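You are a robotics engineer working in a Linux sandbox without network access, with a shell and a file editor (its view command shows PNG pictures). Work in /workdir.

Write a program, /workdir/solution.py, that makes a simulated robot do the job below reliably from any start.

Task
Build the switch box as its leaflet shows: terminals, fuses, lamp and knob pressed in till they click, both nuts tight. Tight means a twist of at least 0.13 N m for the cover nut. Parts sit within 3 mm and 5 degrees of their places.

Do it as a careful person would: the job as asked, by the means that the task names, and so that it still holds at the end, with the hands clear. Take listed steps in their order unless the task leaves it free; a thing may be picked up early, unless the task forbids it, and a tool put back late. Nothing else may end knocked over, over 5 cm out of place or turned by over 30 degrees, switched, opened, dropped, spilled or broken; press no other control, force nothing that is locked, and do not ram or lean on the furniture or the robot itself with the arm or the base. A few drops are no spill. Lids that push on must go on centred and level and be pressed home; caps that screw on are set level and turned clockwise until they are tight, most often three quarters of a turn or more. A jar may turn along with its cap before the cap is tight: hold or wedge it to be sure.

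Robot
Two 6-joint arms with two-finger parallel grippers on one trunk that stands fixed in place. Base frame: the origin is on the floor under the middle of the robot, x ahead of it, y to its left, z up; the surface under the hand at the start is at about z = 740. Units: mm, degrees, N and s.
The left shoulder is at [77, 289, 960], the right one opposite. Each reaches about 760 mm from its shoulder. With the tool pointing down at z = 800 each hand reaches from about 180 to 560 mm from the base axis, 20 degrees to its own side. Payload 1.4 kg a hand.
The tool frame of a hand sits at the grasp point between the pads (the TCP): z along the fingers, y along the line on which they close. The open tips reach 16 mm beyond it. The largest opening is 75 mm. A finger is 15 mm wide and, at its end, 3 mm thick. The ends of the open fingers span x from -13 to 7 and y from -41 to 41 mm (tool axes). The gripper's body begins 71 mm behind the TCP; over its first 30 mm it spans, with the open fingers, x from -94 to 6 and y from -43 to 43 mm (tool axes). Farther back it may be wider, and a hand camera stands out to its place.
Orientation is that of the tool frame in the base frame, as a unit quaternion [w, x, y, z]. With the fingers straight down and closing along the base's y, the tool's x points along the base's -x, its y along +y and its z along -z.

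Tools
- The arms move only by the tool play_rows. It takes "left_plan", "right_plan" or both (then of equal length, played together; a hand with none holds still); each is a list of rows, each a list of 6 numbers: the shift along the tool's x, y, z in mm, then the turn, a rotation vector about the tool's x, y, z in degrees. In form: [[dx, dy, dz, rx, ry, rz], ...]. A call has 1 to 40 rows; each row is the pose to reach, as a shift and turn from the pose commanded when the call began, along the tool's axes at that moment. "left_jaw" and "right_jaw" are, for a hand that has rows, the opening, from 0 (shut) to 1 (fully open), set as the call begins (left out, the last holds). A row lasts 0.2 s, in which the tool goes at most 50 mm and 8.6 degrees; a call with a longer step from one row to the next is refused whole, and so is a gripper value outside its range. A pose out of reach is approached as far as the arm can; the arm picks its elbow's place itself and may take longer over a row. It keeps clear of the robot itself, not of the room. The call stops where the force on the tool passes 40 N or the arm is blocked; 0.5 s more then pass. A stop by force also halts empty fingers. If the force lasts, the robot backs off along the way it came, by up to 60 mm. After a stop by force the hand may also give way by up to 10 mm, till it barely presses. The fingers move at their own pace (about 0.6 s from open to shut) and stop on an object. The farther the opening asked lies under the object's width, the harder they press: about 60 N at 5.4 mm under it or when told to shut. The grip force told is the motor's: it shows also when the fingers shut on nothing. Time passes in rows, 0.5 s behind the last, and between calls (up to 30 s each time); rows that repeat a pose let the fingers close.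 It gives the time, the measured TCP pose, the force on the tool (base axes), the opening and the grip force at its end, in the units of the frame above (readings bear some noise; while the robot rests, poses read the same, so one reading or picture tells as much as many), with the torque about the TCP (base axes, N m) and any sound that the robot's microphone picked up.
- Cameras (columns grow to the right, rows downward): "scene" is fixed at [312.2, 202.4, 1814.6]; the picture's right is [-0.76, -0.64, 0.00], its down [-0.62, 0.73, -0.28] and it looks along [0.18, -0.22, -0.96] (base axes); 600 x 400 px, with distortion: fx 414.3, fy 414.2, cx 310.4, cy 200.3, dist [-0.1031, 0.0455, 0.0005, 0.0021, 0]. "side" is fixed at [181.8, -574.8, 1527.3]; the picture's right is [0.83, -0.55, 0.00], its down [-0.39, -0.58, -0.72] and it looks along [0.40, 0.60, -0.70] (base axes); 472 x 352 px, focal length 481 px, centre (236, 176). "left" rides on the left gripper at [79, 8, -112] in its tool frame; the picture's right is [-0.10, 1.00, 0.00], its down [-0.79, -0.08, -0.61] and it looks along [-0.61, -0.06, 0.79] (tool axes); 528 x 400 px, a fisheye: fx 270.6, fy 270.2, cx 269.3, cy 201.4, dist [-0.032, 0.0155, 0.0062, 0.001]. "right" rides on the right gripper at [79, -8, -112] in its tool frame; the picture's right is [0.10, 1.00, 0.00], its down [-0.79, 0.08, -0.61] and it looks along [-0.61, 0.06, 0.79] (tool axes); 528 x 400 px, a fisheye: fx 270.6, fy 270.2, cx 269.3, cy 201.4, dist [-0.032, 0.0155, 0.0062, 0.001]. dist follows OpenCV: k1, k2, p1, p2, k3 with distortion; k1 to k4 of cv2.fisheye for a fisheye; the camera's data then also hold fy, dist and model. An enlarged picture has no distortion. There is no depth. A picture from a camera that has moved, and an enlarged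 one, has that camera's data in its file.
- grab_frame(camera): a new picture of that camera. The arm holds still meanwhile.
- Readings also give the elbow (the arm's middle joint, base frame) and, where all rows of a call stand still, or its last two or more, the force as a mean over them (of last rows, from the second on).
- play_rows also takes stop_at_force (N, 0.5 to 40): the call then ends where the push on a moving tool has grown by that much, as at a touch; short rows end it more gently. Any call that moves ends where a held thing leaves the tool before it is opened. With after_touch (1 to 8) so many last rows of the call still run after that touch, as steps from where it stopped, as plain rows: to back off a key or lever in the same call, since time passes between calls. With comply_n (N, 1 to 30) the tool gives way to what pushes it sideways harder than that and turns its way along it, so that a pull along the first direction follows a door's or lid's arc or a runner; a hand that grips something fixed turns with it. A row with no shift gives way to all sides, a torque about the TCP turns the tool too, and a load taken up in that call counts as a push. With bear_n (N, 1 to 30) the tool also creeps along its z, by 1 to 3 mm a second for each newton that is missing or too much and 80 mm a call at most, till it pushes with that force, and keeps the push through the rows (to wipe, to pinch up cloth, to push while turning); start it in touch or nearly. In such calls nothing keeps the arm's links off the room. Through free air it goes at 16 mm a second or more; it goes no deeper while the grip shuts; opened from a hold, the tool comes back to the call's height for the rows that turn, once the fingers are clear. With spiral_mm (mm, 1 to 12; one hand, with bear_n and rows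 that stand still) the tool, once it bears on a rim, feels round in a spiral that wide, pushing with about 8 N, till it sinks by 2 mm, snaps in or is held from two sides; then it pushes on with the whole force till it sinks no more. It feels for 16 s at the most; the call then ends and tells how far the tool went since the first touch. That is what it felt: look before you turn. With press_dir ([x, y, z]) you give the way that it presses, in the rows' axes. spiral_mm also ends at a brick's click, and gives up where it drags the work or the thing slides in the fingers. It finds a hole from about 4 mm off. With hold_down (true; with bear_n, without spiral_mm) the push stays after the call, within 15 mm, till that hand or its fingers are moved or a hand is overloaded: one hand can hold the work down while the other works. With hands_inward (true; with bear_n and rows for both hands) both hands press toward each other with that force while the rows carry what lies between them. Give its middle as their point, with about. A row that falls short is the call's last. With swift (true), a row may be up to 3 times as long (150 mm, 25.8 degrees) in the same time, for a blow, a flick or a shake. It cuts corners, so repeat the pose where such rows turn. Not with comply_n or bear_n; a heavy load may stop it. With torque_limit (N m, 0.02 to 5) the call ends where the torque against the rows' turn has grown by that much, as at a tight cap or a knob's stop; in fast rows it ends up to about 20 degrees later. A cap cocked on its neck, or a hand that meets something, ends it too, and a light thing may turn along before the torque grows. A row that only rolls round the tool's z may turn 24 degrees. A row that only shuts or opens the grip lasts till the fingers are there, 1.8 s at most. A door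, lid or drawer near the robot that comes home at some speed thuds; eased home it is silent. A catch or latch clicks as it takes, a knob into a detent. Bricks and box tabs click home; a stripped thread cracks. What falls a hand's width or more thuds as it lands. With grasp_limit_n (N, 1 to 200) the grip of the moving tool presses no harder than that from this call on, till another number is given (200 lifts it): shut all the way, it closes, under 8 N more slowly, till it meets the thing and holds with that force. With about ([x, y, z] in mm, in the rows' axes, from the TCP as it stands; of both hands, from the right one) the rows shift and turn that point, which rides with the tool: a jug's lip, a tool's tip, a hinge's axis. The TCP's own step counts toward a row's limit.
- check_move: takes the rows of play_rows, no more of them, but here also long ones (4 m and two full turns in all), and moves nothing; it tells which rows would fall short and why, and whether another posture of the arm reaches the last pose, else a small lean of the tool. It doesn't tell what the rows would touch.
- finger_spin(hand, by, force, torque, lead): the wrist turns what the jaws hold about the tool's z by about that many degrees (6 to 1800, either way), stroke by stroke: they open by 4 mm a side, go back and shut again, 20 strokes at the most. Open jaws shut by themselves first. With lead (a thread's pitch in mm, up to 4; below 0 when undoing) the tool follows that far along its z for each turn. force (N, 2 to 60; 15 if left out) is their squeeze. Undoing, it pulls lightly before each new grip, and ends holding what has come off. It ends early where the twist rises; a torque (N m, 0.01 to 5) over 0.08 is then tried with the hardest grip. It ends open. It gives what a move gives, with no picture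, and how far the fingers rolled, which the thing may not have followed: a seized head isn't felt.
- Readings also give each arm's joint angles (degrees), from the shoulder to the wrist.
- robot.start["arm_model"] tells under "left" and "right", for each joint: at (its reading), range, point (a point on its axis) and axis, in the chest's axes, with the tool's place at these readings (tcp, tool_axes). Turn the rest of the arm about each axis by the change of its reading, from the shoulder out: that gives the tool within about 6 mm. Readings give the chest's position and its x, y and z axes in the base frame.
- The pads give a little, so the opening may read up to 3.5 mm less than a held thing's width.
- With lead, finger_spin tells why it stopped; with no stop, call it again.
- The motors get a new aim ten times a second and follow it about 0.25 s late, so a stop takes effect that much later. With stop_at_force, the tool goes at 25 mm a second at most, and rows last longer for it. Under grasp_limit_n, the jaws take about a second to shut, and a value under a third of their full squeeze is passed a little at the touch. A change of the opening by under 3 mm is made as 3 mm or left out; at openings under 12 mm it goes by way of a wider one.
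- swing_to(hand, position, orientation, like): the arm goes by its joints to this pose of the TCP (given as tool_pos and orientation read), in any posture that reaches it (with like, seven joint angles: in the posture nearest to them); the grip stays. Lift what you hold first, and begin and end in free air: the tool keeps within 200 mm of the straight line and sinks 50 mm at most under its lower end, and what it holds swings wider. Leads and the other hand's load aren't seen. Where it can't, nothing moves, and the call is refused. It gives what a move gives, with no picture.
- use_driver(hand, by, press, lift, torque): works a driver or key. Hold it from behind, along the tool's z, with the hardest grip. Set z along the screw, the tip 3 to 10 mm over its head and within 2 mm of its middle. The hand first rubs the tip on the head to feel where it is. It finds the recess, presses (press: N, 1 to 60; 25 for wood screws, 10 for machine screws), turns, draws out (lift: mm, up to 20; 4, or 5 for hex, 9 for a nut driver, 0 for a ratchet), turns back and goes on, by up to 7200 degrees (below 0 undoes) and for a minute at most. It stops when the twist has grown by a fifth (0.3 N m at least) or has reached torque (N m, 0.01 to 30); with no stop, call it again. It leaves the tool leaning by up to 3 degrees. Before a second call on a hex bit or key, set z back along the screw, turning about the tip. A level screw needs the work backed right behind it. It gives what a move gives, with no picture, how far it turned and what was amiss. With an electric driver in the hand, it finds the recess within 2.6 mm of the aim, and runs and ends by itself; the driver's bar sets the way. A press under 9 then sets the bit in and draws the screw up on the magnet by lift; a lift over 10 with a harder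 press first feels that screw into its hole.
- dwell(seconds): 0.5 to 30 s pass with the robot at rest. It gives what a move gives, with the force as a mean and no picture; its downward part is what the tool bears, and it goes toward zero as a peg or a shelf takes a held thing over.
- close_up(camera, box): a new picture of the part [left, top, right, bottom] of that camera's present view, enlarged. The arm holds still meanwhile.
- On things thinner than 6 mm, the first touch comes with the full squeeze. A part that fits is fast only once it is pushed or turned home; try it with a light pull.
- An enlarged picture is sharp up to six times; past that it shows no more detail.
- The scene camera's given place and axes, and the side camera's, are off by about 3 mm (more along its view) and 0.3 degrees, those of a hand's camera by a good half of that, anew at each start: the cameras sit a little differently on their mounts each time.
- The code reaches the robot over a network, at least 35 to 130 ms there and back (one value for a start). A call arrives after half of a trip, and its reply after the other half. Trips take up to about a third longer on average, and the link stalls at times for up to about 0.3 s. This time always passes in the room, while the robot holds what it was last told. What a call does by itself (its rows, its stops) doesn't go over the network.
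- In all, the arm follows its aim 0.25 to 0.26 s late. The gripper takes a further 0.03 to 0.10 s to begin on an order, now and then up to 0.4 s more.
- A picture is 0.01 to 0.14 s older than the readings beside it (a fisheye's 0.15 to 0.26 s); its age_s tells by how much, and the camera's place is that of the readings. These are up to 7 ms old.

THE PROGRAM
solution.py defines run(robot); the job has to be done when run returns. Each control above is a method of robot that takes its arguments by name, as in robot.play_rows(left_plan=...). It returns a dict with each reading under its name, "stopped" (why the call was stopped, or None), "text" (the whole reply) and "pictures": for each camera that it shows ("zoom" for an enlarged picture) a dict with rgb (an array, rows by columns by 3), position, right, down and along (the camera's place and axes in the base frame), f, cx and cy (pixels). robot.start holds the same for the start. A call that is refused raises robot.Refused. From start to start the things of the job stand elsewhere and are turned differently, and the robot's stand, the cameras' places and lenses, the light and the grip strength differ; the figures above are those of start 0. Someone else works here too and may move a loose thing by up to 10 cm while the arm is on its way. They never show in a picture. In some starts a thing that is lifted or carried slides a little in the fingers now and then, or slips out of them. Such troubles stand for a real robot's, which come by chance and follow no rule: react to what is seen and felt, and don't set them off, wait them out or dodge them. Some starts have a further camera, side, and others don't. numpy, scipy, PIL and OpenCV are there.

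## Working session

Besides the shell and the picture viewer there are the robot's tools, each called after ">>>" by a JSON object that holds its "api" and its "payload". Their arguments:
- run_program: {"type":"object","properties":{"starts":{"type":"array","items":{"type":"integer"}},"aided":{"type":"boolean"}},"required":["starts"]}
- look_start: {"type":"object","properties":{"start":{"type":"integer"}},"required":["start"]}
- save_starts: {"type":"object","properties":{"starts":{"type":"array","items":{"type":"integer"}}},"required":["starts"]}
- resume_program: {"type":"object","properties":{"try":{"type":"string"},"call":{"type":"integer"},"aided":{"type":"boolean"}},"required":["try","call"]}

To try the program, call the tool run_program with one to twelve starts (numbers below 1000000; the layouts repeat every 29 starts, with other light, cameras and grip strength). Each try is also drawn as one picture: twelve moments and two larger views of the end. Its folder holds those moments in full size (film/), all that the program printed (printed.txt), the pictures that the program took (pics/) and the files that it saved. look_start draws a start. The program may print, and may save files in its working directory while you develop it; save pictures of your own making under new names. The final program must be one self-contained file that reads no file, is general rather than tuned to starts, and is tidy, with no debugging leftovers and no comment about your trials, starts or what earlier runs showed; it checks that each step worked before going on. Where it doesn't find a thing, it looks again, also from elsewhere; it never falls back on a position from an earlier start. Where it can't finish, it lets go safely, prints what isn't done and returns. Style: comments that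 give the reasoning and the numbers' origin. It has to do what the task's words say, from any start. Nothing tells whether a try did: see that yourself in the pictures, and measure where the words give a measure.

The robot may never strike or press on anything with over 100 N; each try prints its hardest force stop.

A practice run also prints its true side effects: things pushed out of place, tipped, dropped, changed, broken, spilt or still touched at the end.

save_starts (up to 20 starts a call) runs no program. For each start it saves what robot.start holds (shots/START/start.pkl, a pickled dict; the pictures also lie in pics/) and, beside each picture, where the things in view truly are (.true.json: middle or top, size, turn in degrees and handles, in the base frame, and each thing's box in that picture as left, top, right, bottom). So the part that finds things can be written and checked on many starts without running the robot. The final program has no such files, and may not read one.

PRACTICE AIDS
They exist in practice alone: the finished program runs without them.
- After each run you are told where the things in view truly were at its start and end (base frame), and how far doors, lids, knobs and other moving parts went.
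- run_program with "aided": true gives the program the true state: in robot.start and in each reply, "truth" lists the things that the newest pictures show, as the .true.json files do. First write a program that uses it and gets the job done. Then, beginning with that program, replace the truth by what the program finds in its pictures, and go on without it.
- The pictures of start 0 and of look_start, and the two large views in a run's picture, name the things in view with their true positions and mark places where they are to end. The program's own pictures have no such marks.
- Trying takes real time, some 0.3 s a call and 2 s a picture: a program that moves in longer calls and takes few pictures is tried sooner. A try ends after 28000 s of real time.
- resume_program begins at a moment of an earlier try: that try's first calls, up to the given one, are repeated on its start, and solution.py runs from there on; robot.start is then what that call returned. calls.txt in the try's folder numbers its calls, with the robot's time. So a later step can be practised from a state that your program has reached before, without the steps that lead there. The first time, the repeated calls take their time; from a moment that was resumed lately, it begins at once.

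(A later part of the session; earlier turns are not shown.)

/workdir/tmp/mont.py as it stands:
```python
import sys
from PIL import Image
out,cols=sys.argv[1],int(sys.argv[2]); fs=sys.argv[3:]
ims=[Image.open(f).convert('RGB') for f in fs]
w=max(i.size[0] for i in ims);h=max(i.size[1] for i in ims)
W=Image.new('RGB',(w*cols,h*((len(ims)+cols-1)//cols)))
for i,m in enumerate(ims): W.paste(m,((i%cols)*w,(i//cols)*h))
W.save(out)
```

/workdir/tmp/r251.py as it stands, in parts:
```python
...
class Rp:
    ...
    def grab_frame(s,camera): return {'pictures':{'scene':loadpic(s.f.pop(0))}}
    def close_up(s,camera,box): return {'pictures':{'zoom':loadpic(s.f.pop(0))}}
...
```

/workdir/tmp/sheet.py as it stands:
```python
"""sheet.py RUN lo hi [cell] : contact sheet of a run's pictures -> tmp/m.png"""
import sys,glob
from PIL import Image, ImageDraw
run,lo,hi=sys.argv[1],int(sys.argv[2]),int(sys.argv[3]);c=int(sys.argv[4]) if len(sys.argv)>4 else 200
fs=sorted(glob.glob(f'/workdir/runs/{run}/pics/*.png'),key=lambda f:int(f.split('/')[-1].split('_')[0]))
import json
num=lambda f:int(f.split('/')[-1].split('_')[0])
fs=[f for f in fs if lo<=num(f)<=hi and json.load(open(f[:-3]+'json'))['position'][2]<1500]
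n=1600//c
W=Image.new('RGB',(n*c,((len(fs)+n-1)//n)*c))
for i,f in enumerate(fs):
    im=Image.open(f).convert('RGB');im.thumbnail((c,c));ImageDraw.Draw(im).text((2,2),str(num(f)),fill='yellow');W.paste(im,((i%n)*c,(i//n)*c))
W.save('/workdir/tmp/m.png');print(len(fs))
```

```bash
cd /workdir; awk 'NR>150 && NR<330' runs/060_start278/calls.txt | awk '{printf "%s:%s:%s ", $1,$2,substr($4,1,5)} END{print ""}'; python3 tmp/sheet.py 060_start278 215 345 200
```

```text
151:328.1:close 152:330.9:play_ 153:331.0:close 154:331.1:close 155:332.9:play_ 156:334.5:play_ 157:335.8:play_ 158:337.2:play_ 159:338.7:play_ 160:340.7:play_ 161:343.1:play_ 162:344.6:play_ 163:345.6:play_ 164:346.5:play_ 165:349.3:play_ 166:349.4:close 167:349.7:close 168:355.4:swing 169:362.6:play_ 170:363.4:swing 171:368.9:play_ 172:369.0:close 173:371.8:play_ 174:373.7:play_ 175:375.2:play_ 176:376.8:play_ 177:378.9:play_ 178:385.1:play_ 179:385.2:close 180:388.4:play_ 181:390.0:play_ 182:391.0:play_ 183:391.9:play_ 184:394.7:play_ 185:401.9:play_ 186:404.6:play_ 187:404.7:close 188:407.4:play_ 189:409.4:play_ 190:410.9:play_ 191:412.4:play_ 192:414.6:play_ 193:421.6:play_ 194:423.5:play_ 195:423.6:close 196:426.9:play_ 197:428.5:play_ 198:429.6:play_ 199:430.6:play_ 200:433.4:play_ 201:440.8:play_ 202:441.5:swing 203:448.7:play_ 204:448.7:close 205:451.5:play_ 206:453.4:play_ 207:454.9:play_ 208:456.5:play_ 209:458.6:play_ 210:463.0:play_ 211:463.1:close 212:463.8:close 213:466.7:play_ 214:466.8:close 215:466.9:close 216:468.7:play_ 217:470.2:play_ 218:471.6:play_ 219:472.9:play_ 220:474.5:play_ 221:476.4:play_ 222:477.6:play_ 223:478.5:play_ 224:481.3:play_ 225:481.4:close 226:481.8:close 227:491.5:play_ 228:492.2:swing 229:497.8:play_ 230:497.9:close 231:500.6:play_ 232:503.0:play_ 233:504.4:play_ 234:506.0:play_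 235:508.2:play_ 236:515.6:play_ 237:515.6:close 238:519.0:play_ 239:520.6:play_ 240:521.6:play_ 241:522.5:play_ 242:525.3:play_ 243:528.1:play_ 244:528.1:close 245:530.9:play_ 246:533.0:play_ 247:534.2:play_ 248:535.6:play_ 249:537.2:play_ 250:539.1:play_ 251:544.8:play_ 252:544.8:close 253:545.5:close 254:548.2:play_ 255:548.2:close 256:548.3:close 257:549.9:play_ 258:551.1:play_ 259:552.2:play_ 260:553.8:play_ 261:555.1:play_ 262:556.5:play_ 263:557.9:play_ 264:559.2:play_ 265:560.8:play_ 266:561.9:play_ 267:562.9:play_ 268:565.6:play_ 269:565.7:close 270:566.0:close 271:575.4:play_ 272:575.4:close 273:578.0:play_ 274:580.1:play_ 275:580.9:play_ 276:581.9:play_ 277:584.6:play_ 278:585.4:swing 279:590.4:play_ 280:590.4:grab_ 281:590.5:close 282:590.5:close 283:590.6:close 284:590.6:close 285:590.7:close 286:590.8:close 287:590.8:close 288:590.9:close 289:591.0:close 290:591.0:close 291:591.1:close 292:591.1:close 293:591.2:close 294:591.2:close 295:591.3:close 296:591.4:close 297:591.4:close 298:591.5:close 299:610.9:swing 300:615.8:play_ 301:615.9:close 302:619.4:play_ 303:619.4:close 304:622.5:play_ 305:622.5:close 306:627.0:play_ 307:627.1:close 308:631.4:play_ 309:631.4:close 310:637.4:play_ 311:638.2:swing 312:646.2:play_ 313:646.2:close 314:651.6:play_ 315:651.7:close 316:655.2:play_ 317:655.2:close 318:659.2:play_ 319:659.2:close 320:664.1:play_ 321:664.2:grab_ 322:664.2:close 323:664.3:close 324:664.3:close 325:664.4:close 326:664.5:close 327:664.5:close 328:664.6:close 329:664.6:close 
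23
```

View /workdir/tmp/m.png

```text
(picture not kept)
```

```bash
cd /workdir && cat lib/arm.py; sed -n 268,286p lib/hands.py
```

```text
from vision import *

# ----------------------------------------------------------------------------------------------------
# An arm: moving its soft, sticky joints, and knowing where its tool truly is
# ----------------------------------------------------------------------------------------------------

# These were measured on the arms. A sliding joint trails its aim by LEAD (rows: going down, going up),
# and by LAG seconds of its speed; a joint at rest starts only when the aim leads by KICK more, and it
# comes to rest within about SCATTER of where it should.
LEAD = np.array([[-0.33, -1.45, -0.85, -0.75, -0.68, -0.55], [0.3, 1.15, 0.6, 0.7, 0.65, 0.55]])
KICK = np.array([0.03, 0.35, 0.25, 0.15, 0.2, 0.15])
SCATTER = np.array([0.09, 0.2, 0.25, 0.18, 0.1, 0.1])
LAG = np.array([0, 0, 0, 0.13, 0.13, 0.1])
STIFFNESS = np.array([80, 78, 76, 10, 10, 10.0])        # N m a radian
FLEX = 0.13                                             # mm that the tool seems to sink for each N it pushes
BACKLASH = 0.17                                         # play between a motor and its link, to each side
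ROW_TIME, ROW_SHIFT, ROW_TURN, MOST_ROWS = 0.2, 48.0, 8.3, 40
FULL_OPENING = 75.0

# How the true tool differs from the readings: each unknown's usual value and its deviation, as measured on the arms.
UNKNOWNS = {'offset': ([0] * 6, [3.0] * 6),             # of the joints' zeros
            'sag': ([0, 0.04, 0.06, 0.33, 0.88, 0], [0.01, 0.05, 0.06, 0.15, 0.25, 0.01]),      # for each N m of weight
            'slack': ([-0.2, -0.1, -0.04, -0.04, -0.1, -0.07], [0.08, 0.06, 0.06, 0.06, 0.1, 0.1]),
            'stand': ([0, 0, 0, 0, -1, 0], [20, 20, 20, 0.3, 0.5, 0.15]),       # against the box as first seen
            'local': ([0] * 6, [0.5, 0.5, 0.5, 0.1, 0.1, 0.1]),                 # what is left; it fades as the arm moves
            'mount': ([0] * 6, [1.8, 1.8, 3, 0.25, 0.2, 0.2])}                  # of the camera on the gripper
OFFSET, SAG, SLACK, STAND, LOCAL, MOUNT = (slice(6 * i, 6 * i + 6) for i in range(6))
USUAL, DEVIATION = np.hstack([np.array(pair, float) for pair in UNKNOWNS.values()])


class Blocked(Exception):
    """The robot stopped a move by itself."""


def read_pose(reply, hand):
    w, x, y, z = reply[hand + '_orientation']
    return frame(Rotation.from_quat([x, y, z, w]).as_matrix(), reply[hand + '_tool_pos'])


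class Arm:
    def __init__(self, robot, hand):
        self.robot, self.hand = robot, hand
        self.lens = robot.start['pictures'][hand]
        self.mount = inv(read_pose(robot.start, hand)) @ camera_frame(self.lens)
        self.lead = LEAD.copy()
        self.x, self.P = USUAL.copy(), np.diag(DEVIATION ** 2)
        self.q, self.slack, self.sounds, self.load = None, np.zeros(6), [], (0, None)
        self.take(robot.start)
        self.aim, self.aim_known = self.q.copy(), False
        # The errors add up so that, in the first posture, the fingertips are within some 5 mm of where they are read.
        H = self.slopes(lambda x: self.tool(x=x)[:3, 3])
        gain = self.P @ H.T @ np.linalg.inv(H @ self.P @ H.T + 5 ** 2 * np.eye(3))
        self.x, self.P = self.x + gain @ (fk(hand, self.q) - self.tool())[:3, 3], self.P - gain @ H @ self.P

    # Readings

    def take(self, reply):
        """Takes in a reply's readings. The joints are read to 0.1 degrees; the tool's place is finer."""
        j, m = reply[self.hand + '_joint angles'], SIDE[self.hand]
        q = np.array([-m * j[0], j[1], j[3], j[4], m * (j[5] - 90), m * j[6]])
        J = jacobian(self.hand, q)[:3]
        q = q + J.T @ np.linalg.solve(J @ J.T + 9 * np.eye(3), reply[self.hand + '_tool_pos'] - fk(self.hand, q)[:3, 3])
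        if self.q is not None:
            self.slack = np.clip(self.slack + (q - self.q) / BACKLASH, -1, 1)
            kept = np.exp(-norm(jacobian(self.hand, q) @ (q - self.q) * [1, 1, 1, 4, 4, 4]) / 250)
            self.x[LOCAL] *= kept
            self.P[LOCAL] *= kept
            self.P[:, LOCAL] *= kept
            self.P[LOCAL, LOCAL] += np.diag((1 - kept ** 2) * DEVIATION[LOCAL] ** 2)
        self.q, self.reply = q, reply
        self.opening, self.squeeze = reply[self.hand + '_gripper_width'], reply[self.hand + '_gripper_force']
        self.force, self.torque = np.array(reply[self.hand + '_force']), np.array(reply[self.hand + '_wrist_torque'])
        self.sounds += [line for line in reply['text'].splitlines() if line.startswith('heard')]

    def errors(self, q, x):
        return x[OFFSET] + x[SAG] * weight_torques(self.hand, q) + x[SLACK] * self.slack

    def tool(self, q=None, x=None):
        """The true pose of the tool at the joint readings q."""
        q, x = self.q if q is None else q, self.x if x is None else x
        return self.stand(x) @ fk(self.hand, q + self.errors(q, x)) @ twist(x[LOCAL])

    def stand(self, x):
        return shift(x[STAND][:3]) @ turn(x[STAND][3:], BASE[self.hand])

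    def camera(self, q=None, x=None):
        return self.tool(q, x) @ self.mount @ twist((self.x if x is None else x)[MOUNT])

    def joints(self, T):
        """The joint readings at which the tool truly is at T. For an array of poses the sag is taken as now."""
        q = ik(self.hand, inv(self.stand(self.x)) @ T @ inv(twist(self.x[LOCAL])))
        return q - self.errors(q - self.errors(q, self.x) if q.ndim == 1 else self.q, self.x)

    def slopes(self, function):
        """How a function of the unknowns changes with each of them."""
        here = function(self.x)
        return np.array([(function(self.x + 0.01 * e) - here) / 0.01 for e in np.eye(len(self.x))]).T

    def room(self, T):
        """The joints' room at the tool poses T. The elbow may truly be straighter than it reads."""
        return np.min([joint_room(self.joints(T)), joint_room(ik(self.hand, T) * [0, 0, 1, 0, 0, 0]), trunk_room(T)], axis=0)

    def lifted(self, T, height):
        """The pose so high over T, leaning outward by as much as it takes to keep the joints' room."""
        axis = unit(np.cross(T[:3, 3] - BASE[self.hand], Z))
        poses = shift(Z * height) @ np.array([turn(axis * lean, T[:3, 3]) for lean in np.linspace(0, height / 8, 8)]) @ T
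        return poses[np.minimum(self.room(poses), min(self.room(T), 8)).argmax()]

    # Seeing

    def look(self, points, margin=0):
        """An enlarged picture that shows these points, and spans at least `margin` pixels to each side."""
        box = zoom_box(self.lens, apply(inv(self.camera()), points), margin)
        picture = self.robot.close_up(camera=self.hand, box=box)['pictures']['zoom']
        return View(picture, self.camera(), [(gripper_shape(round(self.opening)), self.tool(), 1.5)])

    def learn(self, view, shape, T, on_hand=False, play=0.15):
        """Corrects the arm's errors by a shape whose pose is known, in the room or on the hand (a Kalman step).

        The shape may have so many mm of `play` on the level. Returns the pose that it is seen in, if it is."""
        def seen(x):
            return inv(self.mount @ twist(x[MOUNT]) if on_hand else self.camera(x=x)) @ T
        back, before = inv(seen(self.x)), self.x.copy()
        H = self.slopes(lambda x: untwist(back @ seen(x)))
        spread = H @ self.P @ H.T + np.diag([play, play, 0.15, 0.06, 0.06, 0.4 * play]) ** 2
        prior = view.T @ seen(self.x)
        doubt = 2.5 * np.sqrt(np.diag(spread))
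        reach, swivel = norm(doubt[:3]) * view.f / norm(seen(self.x)[:3, 3]), int(doubt[3:].max() / 2)
        starts = search(view, shape, prior, min(reach, 130), 2 * np.arange(-swivel, swivel + 1), 4) if reach > 12 else [prior]
        fit = max((Fit([view], shape, start, spread, prior=prior) for start in starts), key=lambda f: f.found)
        trace('learn', self.hand, len(starts), fit.count, fit.found, fit.strain, fit.change, view=view, items=[(shape, fit.T)])
        if fit.found < 0.45 or fit.count < 40 or fit.strain > 60:
            return None
        gain = self.P @ H.T @ np.linalg.inv(spread)
        for _ in range(3):
            self.x = before + gain @ (fit.change - untwist(back @ seen(self.x)) + H @ (self.x - before))
        self.P -= gain @ (spread - fit.spread) @ gain.T
        return self.camera() @ inv(view.T) @ fit.T

    # Moving

    def play(self, aims, opening=None, **options):
        """Plays a list of joint aims as rows, splitting steps that are too long for a row."""
        poses = [fk(self.hand, self.aim)]
        for a, b in zip([self.aim, *aims], aims):
            step = untwist(inv(poses[-1]) @ fk(self.hand, b))
            n = int(1.05 * max(norm(step[:3]) / ROW_SHIFT, norm(step[3:]) / ROW_TURN) / (3 if 'swift' in options else 1)) + 1
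            poses += [fk(self.hand, a + (b - a) * (i + 1) / n) for i in range(n)]
        if opening is not None:
            options[self.hand + '_jaw'] = float(np.clip(opening / FULL_OPENING, 0, 1))
        self.aim = np.array(aims[-1])
        while len(poses) > 1:
            # A call's rows turn by less than half a turn, so that their rotation vectors run on smoothly.
            rows = (untwist(inv(poses[0]) @ T) for T in poses[1:1 + MOST_ROWS])
            rows = [row.tolist() for row in itertools.takewhile(lambda row: norm(row[3:]) < 155, rows)]
            poses = poses[len(rows):]
            self.take(self.robot.play_rows(**{self.hand + '_plan': rows}, **options))
            trace('    play', self.hand[0], len(rows), self.q, self.aim - self.q, self.force, self.opening, self.reply['stopped'] or '')
            if self.reply['stopped']:
                self.aim, self.aim_known = self.q.copy(), False
                raise Blocked(self.reply['stopped'])

    def swing(self, q):
        """A move by the robot's own planner, after which the aim is known exactly."""
        T = fk(self.hand, q)
        x, y, z, w = Rotation.from_matrix(T[:3, :3]).as_quat()
        self.take(self.robot.swing_to(hand=self.hand, position=T[:3, 3].tolist(), orientation=[w, x, y, z]))
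        self.aim, self.aim_known = np.array(q), not self.reply['stopped']

    def bearing(self, q):
        """How far the joints' aims have to lead to bear the load in the hand."""
        weight, middle = self.load
        return self.loading(Z * weight, middle, q=q) if weight else np.zeros(6)

    def leading(self, path):
        """The aims that take the joints along a path (a point a row), with friction, lag and load allowed for."""
        lead = np.clip(self.aim - self.q - self.bearing(self.q), *self.lead)
        aims, last, sense = [], self.q, np.zeros(6)
        for q in path:
            moves = np.abs(q - last) > 0.08
            now = np.where(moves, np.sign(q - last), sense)
            lead = np.where(moves, np.where(q > last, *self.lead[::-1]), lead)
            aims.append(np.where(moves, q, last) + lead + moves * (q - last) * LAG / ROW_TIME
                        + (now != sense) * now * KICK / 2 + self.bearing(q))
            last, sense = np.where(moves, q, last), now
        return aims

    def follow(self, path, opening=None, rests=3, **options):
        """Goes along a path of joint readings. Three rows of rest let the arm stand still in the next picture."""
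        before, path = self.q, list(path) + [path[-1]] * rests
        self.play(self.leading(path), opening, **options)
        # A joint that has slid some way shows its friction.
        lead, slid = self.aim - self.q - self.bearing(self.q), self.q - before
        for k, sense in enumerate((-1, 1)):
            shows = (sense * slid > 2) & (np.abs(lead - self.lead[k]) < 0.6) & (rests == 3)
            self.lead[k] += 0.12 * shows * (lead - self.lead[k])
        trace('  lead', np.where(np.abs(slid) > 2, lead, np.nan), self.load[0])

    def line(self, T, speed=40.0):
        """The path that takes the tool straight to T, at `speed` mm a second and slower toward its end."""
        here = self.tool()
        step = untwist(inv(here) @ T)
        n = int(max(norm(step[:3]), 5 * norm(step[3:])) / speed / ROW_TIME * 1.3) + 1
        return [self.joints(between(here, T, np.sin(np.pi / 2 * (i + 1) / n))) for i in range(n)]

    def go(self, T, speed=40.0, opening=None, rests=3):
        self.follow(self.line(T, speed), opening, rests)

    def miss(self, T, point=(0, 0, 0)):
        """What is missing till the tool is at T: the shift of a point of it and the turn, in the base's axes."""
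        here = self.tool()
        return np.r_[apply(T, point) - apply(here, point), rvec(T @ inv(here))]

    def settle(self, T, point=(0, 0, 0), within=(0.7, 2.0, 1.2, 1.2), tries=5):
        """Trims the tool's pose till a point of it is `within` T: sideways, in height, in lean and in turn.

        A joint lands only roughly where it is sent, so each trim moves just those joints that gain by it.
        The sideways miss is taken as it will be once the shoulder has made up for the miss in height.
        Returns the miss that is left, in multiples of `within`."""
        kicks = np.array([KICK, KICK])      # going down, going up
        for attempt in range(tries + 1):
            J = jacobian(self.hand, self.q, point)
            measure = np.eye(6)
            measure[:2, 2] = -J[:2, 1] / J[2, 1]
            measure /= np.array(within)[[0, 0, 1, 2, 2, 3], None]
            miss = measure @ self.miss(T, point)
            trace('  settle', attempt, miss)
            worst = max(norm(miss[:2]), abs(miss[2]), norm(miss[3:5]), abs(miss[5]))
            if worst < 1 + 0.08 * attempt or attempt == tries:
                return worst
            best = (np.inf, None)
            for used in np.array(list(itertools.product((0, 1), repeat=6))[1:]):
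                A = measure @ J * used
                step = np.linalg.solve(A.T @ A + 0.15 * np.eye(6), A.T @ miss)
                left = norm(miss - A @ step) ** 2 + ((A * SCATTER) ** 2).sum()
                best = min(best, (left, step), key=lambda option: option[0])
            step, sense, before = best[1], np.sign(best[1]), self.q
            aim = self.slack_aim() + step + sense * self.friction()
            self.play([aim + sense * np.where(sense > 0, *kicks[::-1]), aim, aim])
            # A joint that bears much weight sticks harder, so its kick grows till it moves.
            went, size = sense * (self.q - before), np.abs(step)
            more = 0.3 * (went < 0.3 * size - 0.02) - 0.2 * (went > size + 0.25)
            kicks = np.clip(kicks + more * [sense < 0, sense > 0], KICK, 1)
            trace('   trim', step, self.q - before)

    def slack_aim(self):
        """The aim at which no joint strains against its friction, so that none creeps."""
        return self.q + self.lead.mean(axis=0) + self.bearing(self.q)

    def friction(self):
        return np.ptp(self.lead, axis=0) / 2

    def raised(self, T, point, height):
        """The pose from which the shoulder alone lowers a point of the tool by `height` to where it is at T."""
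        q = self.joints(T)
        return self.tool(q + np.eye(6)[1] * height / jacobian(self.hand, q, point)[2, 1])

    def lowering(self, height, point):
        """Aims that lower a point of the tool by the shoulder alone: the other joints stick, and add no error."""
        step = -height / jacobian(self.hand, self.q, point)[2, 1]
        return [self.slack_aim() + np.eye(6)[1] * (self.friction() + share * step) for share in (0.5, 0.8, 1, 1, 1)]

    def loading(self, force, point=(0, 0, 0), torque=(0, 0, 0), q=None):
        """How far the joints' aims have to lead for the tool to push with `force` at a point and to twist."""
        J = jacobian(self.hand, self.q if q is None else q, point)
        return np.degrees((np.degrees(J[:3]).T @ force / 1000 + J[3:].T @ torque) / STIFFNESS)

    def pressing(self, T, point, force):
        """The aim at which the tool, being at T, pushes down through one of its points with `force`."""
        return self.slack_aim() + self.joints(T) - self.q + self.loading(-Z * force, point) + np.eye(6)[1] * self.friction()

    def ramp(self, aim, rows):
        self.play([*np.linspace(self.aim, aim, rows + 1)[1:], aim])

    def pulse(self, force, point):
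        """Pushes down by `force` harder for half a second. Kept up, so long a lead of the aim counts as a blocked arm."""
        self.play([self.aim + self.loading(-Z * force, point)] * 3 + [self.aim] * 2)

    def jaws(self, opening, **options):
        self.play([self.aim], opening, **options)
            T = shift(Z * (apply(end, corners)[:, 2].min() - apply(T @ self.grip, corners)[:, 2].min())) @ T
            if self.reachable(T, self.width, self.part, leeway):
                return T
        raise Mishap('the %s has slid too far in the fingers' % self.part.name)

    def carry(self, end, tilts=(0,)):
        """Carries the part to above the pose `end` and checks how it is held. Returns the tool's pose at `end`."""
        T = self.placing(end, tilts)
        for _ in range(2):
            self.hover(T)
            self.check_grip()
            before, T = T, self.placing(end, tilts)
            if norm(rvec(inv(before) @ T)) < 8:
                break
        return T

    def lay(self, move):
        """Lays the part down to take it anew. On the board it may land a little tilted, and then falls flat."""
        arm, part = self.arm, self.part
```

```bash
cd /workdir && cat exp/dev.py; cat runs/060_start278/pics/308_zoom.json; ls runs/060_start278/film; head -c 1500 runs/055_start246/solution.py | tail -c 300; tail -40 runs/055_start246/solution.py; sed -n 268,280p runs/060_start278/calls.txt
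```

```text
import sys;sys.path.insert(0,'/workdir/snap')
import job,hands,tracing,numpy as np
from tracing import *
RESUME=None      # (run folder, call)
NUTS=True
HIDE=False
NOCLICK=False
DROP=0
def truth(name):
    t=S['robot'].truth
    if not t: return ''
    t=t if isinstance(t,list) else t['things']
    return [(x['centre'],x['foot_top_z'],x['yaw'],x['tilt']) for x in t if x['name'] in (name,'switch box') and x['centre'][2]>768 and abs(x['centre'][0]-520)<70]
insp=hands.Hand.inspect
def inspect(self,part,seat,move,r=0):
    h=insp(self,part,seat,move,r);trace('   truth',truth(part.name));return h
hands.Hand.inspect=inspect
if not NUTS:
    fin=job.Job.finish
    def finish(self,seat,move):
        if seat.fastening!='thread': return fin(self,seat,move)
        self.use(move.arm).inspect(move.part,seat,move);move.part.done=True;return True
    job.Job.finish=finish
if NOCLICK:
    ph=hands.Hand.press_home
    def press_home(self,seat,home,point):
        if self.part and seat.fastening=='click': self.press(home,point,3)
        else: ph(self,seat,home,point)
    hands.Hand.press_home=press_home
if HIDE:
    seek=job.Job.seek
    def hidden(self):
        job.Job.seek=seek;old=[p.T for p in self.bench.parts]
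        for p in self.bench.parts:
            if p is not self.bench.cover: p.T=None
        seek(self)
        for p,T in zip(self.bench.parts,old): trace('HAND-FOUND',p.name,None if p.T is None else p.T[:3,3],T[:3,3]);p.T=T
    job.Job.seek=hidden
if DROP:
    import arm as A
    play0=A.Arm.play;H=[];D=dict(n=0,rng=None)
    init0=hands.Hand.__init__
    def init(self,a,b): init0(self,a,b);H.append(self)
    hands.Hand.__init__=init
    def play(self,aims,opening=None,**o):
        h=[h for h in H if h.arm is self][0]
        if D['rng'] is None: D['rng']=np.random.default_rng(int(abs(self.robot.start['left_tool_pos'][0])*1000))
        if h.part and not h.part.seated and opening is None and self.opening>5 and h.part.kind is not hands.COVER and D['n']<6 and D['rng'].random()<DROP:
            k=D['rng'].integers(len(aims))+1;D['n']+=1
            play0(self,aims[:k]);play0(self,[self.aim],h.width+8);play0(self,[self.aim]*2,0)
            trace('DROPPED',h.part.name,(hands.inv(h.bench.box)@self.tool()@h.grip)[:3,3])
            raise A.Blocked('the held thing left the tool')
        play0(self,aims,opening,**o)
    A.Arm.play=play
def run(robot):
    if not RESUME: return job.run(Counting(robot))
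    j=restore(robot,*RESUME);j.troubles=job.Mishap,job.Blocked,robot.Refused
    n=sum(p.done for p in j.bench.parts);j.steps=j.steps[len(j.steps)-12+n:];j.prepare=lambda:None
    job.Job,J=(lambda robot:j),job.Job
    tracing.checkpoint0=tracing.checkpoint
    def ck(o,tag):
        job.Job=J;p=o.__dict__.pop('prepare',None);tracing.checkpoint(o,tag)
    job.checkpoint=ck
    job.run(S['robot'])
{"position": [264.1, -161.9, 919.6], "right": [0.68, 0.7332, -0.0102], "down": [0.5521, -0.5028, 0.6651], "along": [0.4824, -0.458, -0.7467], "f": 1463.4, "cx": 289.6, "cy": 671.3, "age_s": 0.19}00_0s.png
01_80s.png
02_141s.png
03_234s.png
04_369s.png
05_566s.png
06_735s.png
07_948s.png
08_1091s.png
09_1233s.png
10_1374s.png
11_1586s.png
    view=j.find_board()
    for p,seat in j.steps[:2]: p.T=b.box@seat.T;p.seated=p.done=p.fast=True
    j.survey(view)
    for hand in j.hands.values(): j.use(hand.arm).calibrate()
    p,seat=j.steps[2];print(p.T[:3,3]);print(j.install(p.name,seat))
    for hand in j.hands.values(): hand.withdraw()
import sys;sys.path.insert(0,'/workdir/snap')
import job,numpy as np
from tracing import *
def run(robot):
    r=Counting(robot);pics={}
    for c in ('scene','left','right'):
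        reply=robot.grab_frame(camera=c);pics.update(reply['pictures'])
    r.start=dict(robot.start,**{k:v for k,v in reply.items() if k!='pictures'});r.start['pictures']=pics
    j=job.Job(r);b=j.bench
    for arm,hand in j.hands.items(): arm.swing(hand.parked)
    view=j.find_board()
    for p,seat in j.steps[:2]: p.T=b.box@seat.T;p.seated=p.done=p.fast=True
    j.survey(view)
    for hand in j.hands.values(): j.use(hand.arm).calibrate()
    p,seat=j.steps[2];print(p.T[:3,3]);print(j.install(p.name,seat))
    for hand in j.hands.values(): hand.withdraw()
268 565.6 s play_rows
269 565.7 s close_up
270 566.0 s close_up
271 575.4 s play_rows
272 575.4 s close_up
273 578.0 s play_rows
274 580.1 s play_rows
275 580.9 s play_rows
276 581.9 s play_rows
277 584.6 s play_rows
278 585.4 s swing_to
279 590.4 s play_rows
280 590.4 s grab_frame
```

View /workdir/runs/060_start278/pics/308_zoom.png

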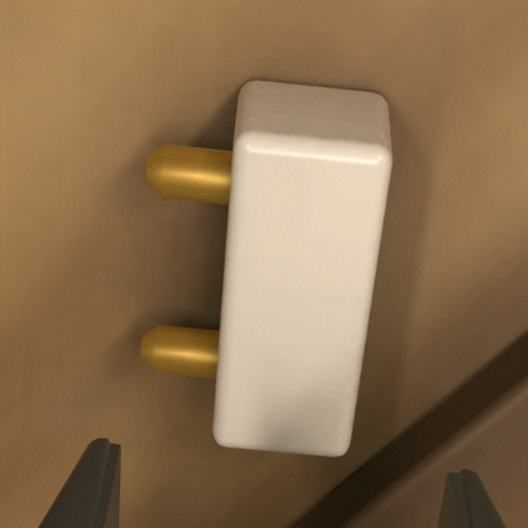

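View /workdir/runs/060_start278/film.png

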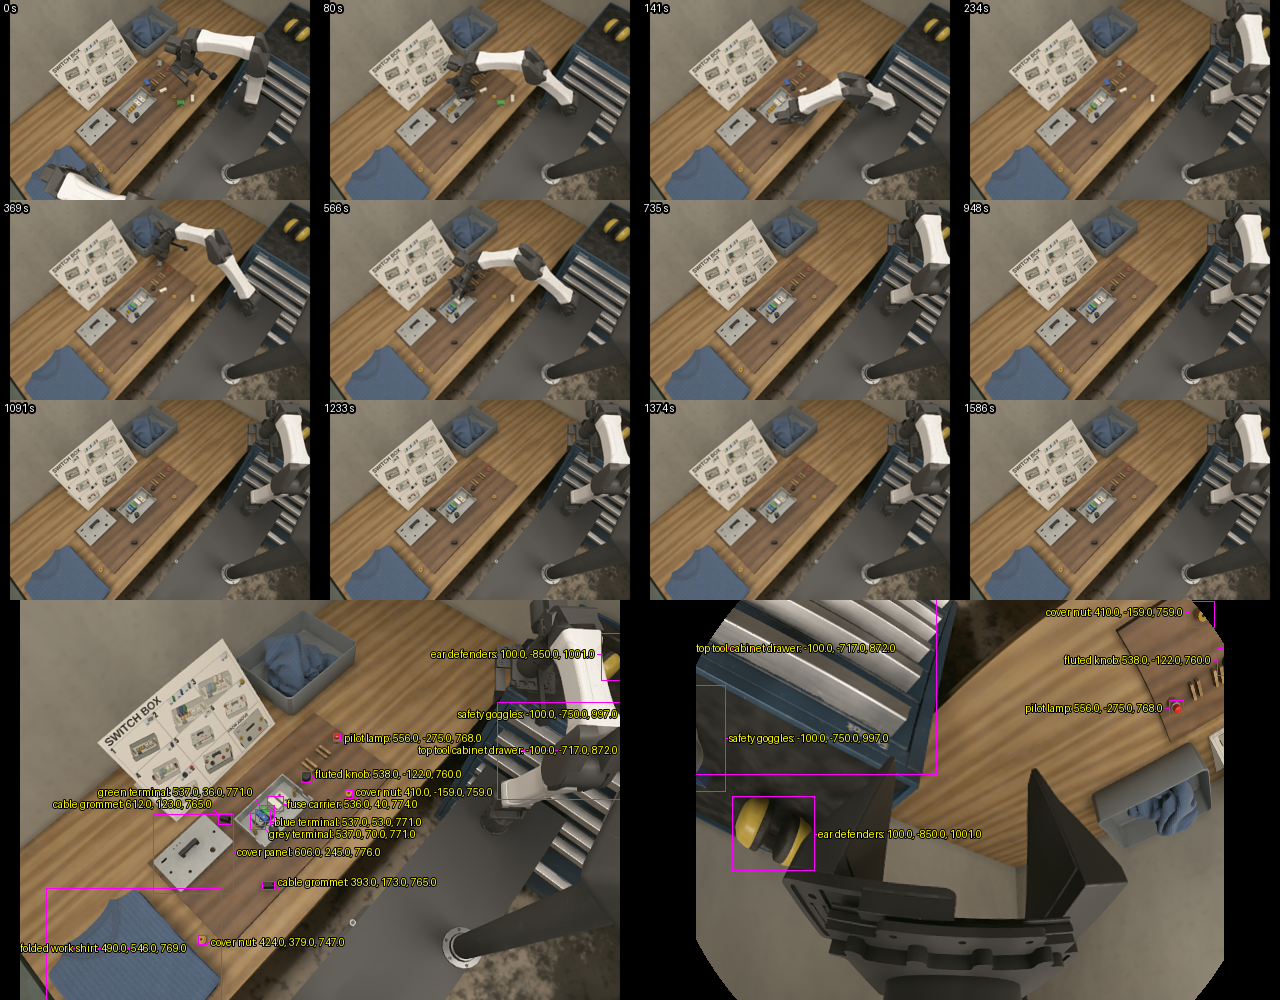

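```bash
cd /workdir && cat > solution.py <<'E'
def run(robot):
    print(robot.start['text'])
    robot.grab_frame(camera='right')
    robot.close_up(camera='right', box=[190, 120, 340, 270])
    robot.close_up(camera='scene', box=[330, 160, 400, 230])
    r = robot.play_rows(right_plan=[[0, 0, 0, 0, 0, 0]], right_jaw=0.0, grasp_limit_n=200)
    print(r['text'])
    robot.close_up(camera='right', box=[190, 120, 340, 270])
E
```

```text
(no output)
```

>>> {"api": "resume_program", "payload": {"try": "060_start278", "call": 274, "aided": true}}

```text
start 278: the program ran to its end; ended at 581 s after 5 calls; force stops 0; side effects: sb fuse0 is still touched; picture: runs/061_start278/film.png
truly, at the start (base frame, mm): cable grommet middle [393.0, 173.0, 765.0], turned -46.0 degrees; cable grommet middle [612.0, 123.0, 765.0], turned 115.0 degrees; cover panel middle [606.0, 245.0, 776.0], turned -90.0 degrees; grey terminal middle [627.0, -273.0, 759.0], turned -139.0 degrees; blue terminal middle [591.0, -129.0, 759.0], turned 60.0 degrees; green terminal middle [360.0, -155.0, 759.0], turned -170.0 degrees; fuse carrier middle [327.0, -227.0, 749.0], turned -141.0 degrees; cover nut middle [424.0, 379.0, 747.0], turned -71.0 degrees; fuse carrier middle [480.0, -147.0, 761.0], turned 157.0 degrees; cover nut middle [410.0, -159.0, 759.0], turned -123.0 degrees; pilot lamp middle [556.0, -275.0, 768.0], turned 90.0 degrees; fluted knob middle [538.0, -122.0, 760.0], turned 164.0 degrees; folded work shirt middle [490.0, 546.0, 769.0], turned -89.0 degrees; folded work shirt middle [507.0, 551.0, 749.0], turned -91.0 degrees; switch box middle [521.0, 20.0, 781.0], turned -90.0 degrees; assembly board middle [521.0, 20.0, 752.0], turned -90.0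 degrees
truly, at the end (base frame, mm): cable grommet middle [393.0, 173.0, 765.0], turned -46.0 degrees; cable grommet middle [612.0, 123.0, 765.0], turned 115.0 degrees; cover panel middle [606.0, 245.0, 776.0], turned -90.0 degrees; grey terminal middle [537.0, 70.0, 771.0], turned 90.0 degrees; blue terminal middle [537.0, 53.0, 771.0], turned 90.0 degrees; green terminal middle [537.0, 36.0, 771.0], turned 90.0 degrees; fuse carrier middle [325.0, -229.0, 749.0], turned -124.0 degrees; cover nut middle [424.0, 379.0, 747.0], turned -71.0 degrees; fuse carrier middle [536.0, 4.0, 774.0], turned -90.0 degrees; cover nut middle [410.0, -159.0, 759.0], turned -123.0 degrees; pilot lamp middle [556.0, -275.0, 768.0], turned 90.0 degrees; fluted knob middle [538.0, -122.0, 760.0], turned 164.0 degrees; switch box middle [521.0, 20.0, 781.0], turned -90.0 degrees; assembly board middle [521.0, 20.0, 752.0], turned -90.0 degrees; folded work shirt middle [490.0, 546.0, 769.0], turned -89.0 degrees; folded work shirt middle [507.0, 551.0, 749.0], turned -91.0 degrees
truly, parts that move: top tool cabinet drawer slides from 0 (shut) to 375 (open) mm: 0 at the start, 0 to 0 on the way, 0 at the end
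time_s: 580.1
left_tool_pos: [195.4, 462.9, 1063.6]
left_orientation: [0.137, -0.42, 0.895, 0.065]
left_force: [-0.2, 0.4, 0.9]
left_mean force: [0.57, 0.55, 0.59]
left_wrist_torque: [0.01, -0.04, -0.03]
left_gripper_width: 54.0
left_gripper_force: 0.0
left_joint angles: [-50.2, -16.1, 0.0, 98.4, 80.2, 90.2, 0.1]
left_elbow: [25.9, 259.0, 1213.9]
right_tool_pos: [324.2, -222.3, 757.7]
right_orientation: [0.027, 0.408, 0.912, -0.019]
right_force: [0.3, -0.4, 1.2]
right_mean force: [0.11, 0.05, 1.99]
right_wrist_torque: [0.04, 0.06, -0.01]
right_gripper_width: 32.1
right_gripper_force: 0.1
right_joint angles: [10.7, 25.6, 0.0, 129.7, 23.3, 93.5, 58.8]
right_elbow: [191.9, -274.9, 1197.8]
right joints allow a turn about the tool's z of: [50.0, -190.0]
chest position: [-0.2, 0.0, 960.0]
chest axes: [[1.0, 0.0, 0.0], [0.0, 1.0, 0.0], [0.0, 0.0, 1.0]]
stops so far: 1
time_s: 581.2
left_tool_pos: [195.4, 462.9, 1063.6]
left_orientation: [0.137, -0.42, 0.895, 0.065]
left_force: [0.3, 1.2, 0.3]
left_mean force: [0.4, 0.38, 0.49]
left_wrist_torque: [0.0, -0.04, -0.03]
left_gripper_width: 54.0
left_gripper_force: 0.1
left_joint angles: [-50.2, -16.1, 0.0, 98.4, 80.2, 90.2, 0.2]
left_elbow: [25.9, 259.0, 1213.9]
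right_tool_pos: [324.4, -222.4, 757.7]
right_orientation: [0.028, 0.408, 0.912, -0.018]
right_force: [-0.1, -0.6, 5.0]
right_mean force: [-0.6, -0.49, 4.57]
right_wrist_torque: [-0.09, -0.06, 0.01]
right_gripper_width: 17.6
right_gripper_force: 56.7
right_joint angles: [10.7, 25.6, 0.0, 129.7, 23.3, 93.5, 58.8]
right_elbow: [191.9, -274.9, 1197.8]
right joints allow a turn about the tool's z of: [50.0, -190.0]
chest position: [-0.3, 0.0, 960.0]
chest axes: [[1.0, 0.0, 0.0001], [0.0, 1.0, 0.0], [-0.0001, 0.0, 1.0]]
stops so far: 1
```

```bash
cd /workdir && ls runs/061_start278/pics; python3 tmp/mont.py tmp/m.png 3 runs/061_start278/pics/*zoom.png; cat > solution.py <<'E'
def run(robot):
    print(robot.start['text'])
    robot.close_up(camera='right', box=[190, 120, 340, 270])
E
```

```text
312_right.json
312_right.png
313_zoom.json
313_zoom.png
314_zoom.json
314_zoom.png
316_zoom.json
316_zoom.png
```

View /workdir/tmp/m.png

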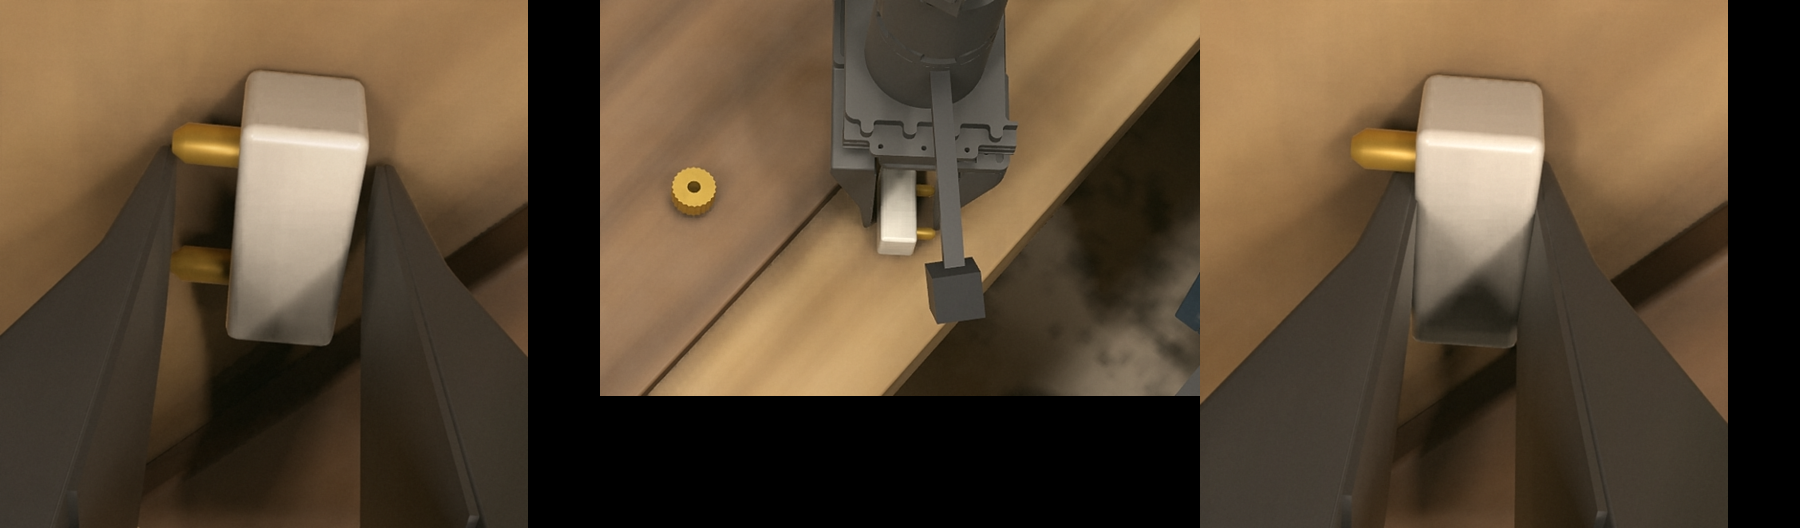

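>>> {"api": "resume_program", "payload": {"try": "060_start278", "call": 275, "aided": true}}

```text
start 278: the program ran to its end; ended at 581 s after 1 calls; force stops 1, the hardest at 40 N; side effects: sb fuse0 is still touched; picture: runs/062_start278/film.png
truly, at the start (base frame, mm): cable grommet middle [393.0, 173.0, 765.0], turned -46.0 degrees; cable grommet middle [612.0, 123.0, 765.0], turned 115.0 degrees; cover panel middle [606.0, 245.0, 776.0], turned -90.0 degrees; grey terminal middle [627.0, -273.0, 759.0], turned -139.0 degrees; blue terminal middle [591.0, -129.0, 759.0], turned 60.0 degrees; green terminal middle [360.0, -155.0, 759.0], turned -170.0 degrees; fuse carrier middle [327.0, -227.0, 749.0], turned -141.0 degrees; cover nut middle [424.0, 379.0, 747.0], turned -71.0 degrees; fuse carrier middle [480.0, -147.0, 761.0], turned 157.0 degrees; cover nut middle [410.0, -159.0, 759.0], turned -123.0 degrees; pilot lamp middle [556.0, -275.0, 768.0], turned 90.0 degrees; fluted knob middle [538.0, -122.0, 760.0], turned 164.0 degrees; folded work shirt middle [490.0, 546.0, 769.0], turned -89.0 degrees; folded work shirt middle [507.0, 551.0, 749.0], turned -91.0 degrees; switch box middle [521.0, 20.0, 781.0], turned -90.0 degrees; assembly board middle [521.0, 20.0, 752.0], turned -90.0 degrees
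truly, at the end (base frame, mm): cable grommet middle [393.0, 173.0, 765.0], turned -46.0 degrees; cable grommet middle [612.0, 123.0, 765.0], turned 115.0 degrees; cover panel middle [606.0, 245.0, 776.0], turned -90.0 degrees; grey terminal middle [537.0, 70.0, 771.0], turned 90.0 degrees; blue terminal middle [537.0, 53.0, 771.0], turned 90.0 degrees; green terminal middle [537.0, 36.0, 771.0], turned 90.0 degrees; fuse carrier middle [323.0, -232.0, 749.0], turned 28.0 degrees; cover nut middle [424.0, 379.0, 747.0], turned -71.0 degrees; fuse carrier middle [536.0, 4.0, 774.0], turned -90.0 degrees; cover nut middle [410.0, -159.0, 759.0], turned -123.0 degrees; pilot lamp middle [556.0, -275.0, 768.0], turned 90.0 degrees; fluted knob middle [538.0, -122.0, 760.0], turned 164.0 degrees; switch box middle [521.0, 20.0, 781.0], turned -90.0 degrees; assembly board middle [521.0, 20.0, 752.0], turned -90.0 degrees; folded work shirt middle [490.0, 546.0, 769.0], turned -89.0 degrees; folded work shirt middle [507.0, 551.0, 749.0], turned -91.0 degrees
time_s: 580.9
left_tool_pos: [195.5, 462.8, 1063.6]
left_orientation: [0.137, -0.42, 0.895, 0.065]
left_force: [-0.6, -0.1, 0.5]
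left_mean force: [0.64, 0.56, 0.71]
left_wrist_torque: [0.0, -0.02, 0.0]
left_gripper_width: 54.0
left_gripper_force: 0.0
left_joint angles: [-50.1, -16.1, 0.0, 98.4, 80.2, 90.1, 0.1]
left_elbow: [25.9, 259.0, 1213.9]
right_tool_pos: [324.7, -222.5, 758.3]
right_orientation: [0.027, 0.409, 0.912, -0.018]
right_force: [0.1, -0.7, 2.0]
right_mean force: [0.05, 0.15, 3.93]
right_wrist_torque: [-0.01, -0.06, -0.03]
right_gripper_width: 17.0
right_gripper_force: 56.6
right_joint angles: [10.6, 25.5, 0.0, 129.7, 23.4, 93.5, 58.8]
right_elbow: [191.9, -274.9, 1197.8]
right joints allow a turn about the tool's z of: [50.0, -190.0]
chest position: [-0.2, 0.0, 960.0]
chest axes: [[1.0, 0.0, 0.0], [0.0, 1.0, 0.0], [0.0, 0.0, 1.0]]
stops so far: 2, the hardest at 40 N
stopped in row 1 (right hand): the force on the tool passed its limit at 40 N (the readings are from after the stop); the commanded pose is now the measured one
```

```bash
cd /workdir && cat > solution.py <<'E'
def run(robot):
    print([l for l in robot.start['text'].splitlines() if 'right_gripper' in l or 'heard' in l or 'right_tool_pos' in l])
E
```

```text
(no output)
```

>>> {"api": "resume_program", "payload": {"try": "060_start278", "call": 299}}

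```text
start 278: the program ran to its end; ended at 611 s after 0 calls; force stops 1, the hardest at 40 N; side effects: sb fuse0 is still touched; picture: runs/063_start278/film.png
truly, at the start (base frame, mm): cable grommet middle [393.0, 173.0, 765.0], turned -46.0 degrees; cable grommet middle [612.0, 123.0, 765.0], turned 115.0 degrees; cover panel middle [606.0, 245.0, 776.0], turned -90.0 degrees; grey terminal middle [627.0, -273.0, 759.0], turned -139.0 degrees; blue terminal middle [591.0, -129.0, 759.0], turned 60.0 degrees; green terminal middle [360.0, -155.0, 759.0], turned -170.0 degrees; fuse carrier middle [327.0, -227.0, 749.0], turned -141.0 degrees; cover nut middle [424.0, 379.0, 747.0], turned -71.0 degrees; fuse carrier middle [480.0, -147.0, 761.0], turned 157.0 degrees; cover nut middle [410.0, -159.0, 759.0], turned -123.0 degrees; pilot lamp middle [556.0, -275.0, 768.0], turned 90.0 degrees; fluted knob middle [538.0, -122.0, 760.0], turned 164.0 degrees; folded work shirt middle [490.0, 546.0, 769.0], turned -89.0 degrees; folded work shirt middle [507.0, 551.0, 749.0], turned -91.0 degrees; switch box middle [521.0, 20.0, 781.0], turned -90.0 degrees; assembly board middle [521.0, 20.0, 752.0], turned -90.0 degrees
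truly, at the end (base frame, mm): cable grommet middle [393.0, 173.0, 765.0], turned -46.0 degrees; cable grommet middle [612.0, 123.0, 765.0], turned 115.0 degrees; cover panel middle [606.0, 245.0, 776.0], turned -90.0 degrees; grey terminal middle [537.0, 70.0, 771.0], turned 90.0 degrees; blue terminal middle [537.0, 53.0, 771.0], turned 90.0 degrees; green terminal middle [537.0, 36.0, 771.0], turned 90.0 degrees; fuse carrier middle [196.0, -472.0, 1055.0], turned 128.0 degrees; cover nut middle [424.0, 379.0, 747.0], turned -71.0 degrees; fuse carrier middle [536.0, 4.0, 774.0], turned -90.0 degrees; cover nut middle [410.0, -159.0, 759.0], turned -123.0 degrees; pilot lamp middle [556.0, -275.0, 768.0], turned 90.0 degrees; fluted knob middle [538.0, -122.0, 760.0], turned 164.0 degrees; ear defenders middle [100.0, -850.0, 1001.0], turned 170.0 degrees; safety goggles middle [-100.0, -750.0, 997.0], turned -170.0 degrees; folded work shirt middle [490.0, 546.0, 769.0], turned -89.0 degrees; top tool cabinet drawer middle [-100.0, -717.0, 872.0], slid to 0.0 (shut 0.0, open 375.0)
truly, parts that move: top tool cabinet drawer slides from 0 (shut) to 375 (open) mm: 0 at the start, 0 to 0 on the way, 0 at the end
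['right_tool_pos: [197.3, -464.6, 1064.1]', 'right_gripper_width: 17.8', 'right_gripper_force: 2.1']
```

>>> {"api": "resume_program", "payload": {"try": "060_start278", "call": 300}}

```text
start 278: the program ran to its end; ended at 616 s after 0 calls; force stops 0; side effects: sb fuse0 broken; picture: runs/064_start278/film.png
truly, at the start (base frame, mm): cable grommet middle [393.0, 173.0, 765.0], turned -46.0 degrees; cable grommet middle [612.0, 123.0, 765.0], turned 115.0 degrees; cover panel middle [606.0, 245.0, 776.0], turned -90.0 degrees; grey terminal middle [627.0, -273.0, 759.0], turned -139.0 degrees; blue terminal middle [591.0, -129.0, 759.0], turned 60.0 degrees; green terminal middle [360.0, -155.0, 759.0], turned -170.0 degrees; fuse carrier middle [327.0, -227.0, 749.0], turned -141.0 degrees; cover nut middle [424.0, 379.0, 747.0], turned -71.0 degrees; fuse carrier middle [480.0, -147.0, 761.0], turned 157.0 degrees; cover nut middle [410.0, -159.0, 759.0], turned -123.0 degrees; pilot lamp middle [556.0, -275.0, 768.0], turned 90.0 degrees; fluted knob middle [538.0, -122.0, 760.0], turned 164.0 degrees; folded work shirt middle [490.0, 546.0, 769.0], turned -89.0 degrees; folded work shirt middle [507.0, 551.0, 749.0], turned -91.0 degrees; switch box middle [521.0, 20.0, 781.0], turned -90.0 degrees; assembly board middle [521.0, 20.0, 752.0], turned -90.0 degrees
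truly, at the end (base frame, mm): cable grommet middle [393.0, 173.0, 765.0], turned -46.0 degrees; cable grommet middle [612.0, 123.0, 765.0], turned 115.0 degrees; cover panel middle [606.0, 245.0, 776.0], turned -90.0 degrees; grey terminal middle [537.0, 70.0, 771.0], turned 90.0 degrees; blue terminal middle [537.0, 53.0, 771.0], turned 90.0 degrees; green terminal middle [537.0, 36.0, 771.0], turned 90.0 degrees; fuse carrier middle [-8047.0, 1152.0, -60000.0], turned -54.0 degrees; cover nut middle [424.0, 379.0, 747.0], turned -71.0 degrees; fuse carrier middle [536.0, 4.0, 774.0], turned -90.0 degrees; cover nut middle [410.0, -159.0, 759.0], turned -123.0 degrees; pilot lamp middle [556.0, -275.0, 768.0], turned 90.0 degrees; fluted knob middle [538.0, -122.0, 760.0], turned 164.0 degrees; switch box middle [521.0, 20.0, 781.0], turned -90.0 degrees; assembly board middle [521.0, 20.0, 752.0], turned -90.0 degrees; folded work shirt middle [490.0, 546.0, 769.0], turned -89.0 degrees; folded work shirt middle [507.0, 551.0, 749.0], turned -91.0 degrees
truly, parts that move: top tool cabinet drawer slides from 0 (shut) to 375 (open) mm: 0 at the start, 0 to 0 on the way, 0 at the end
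['right_tool_pos: [325.4, -230.0, 916.4]', 'right_gripper_width: 75.1', 'right_gripper_force: 0.1', 'heard: crash']
```

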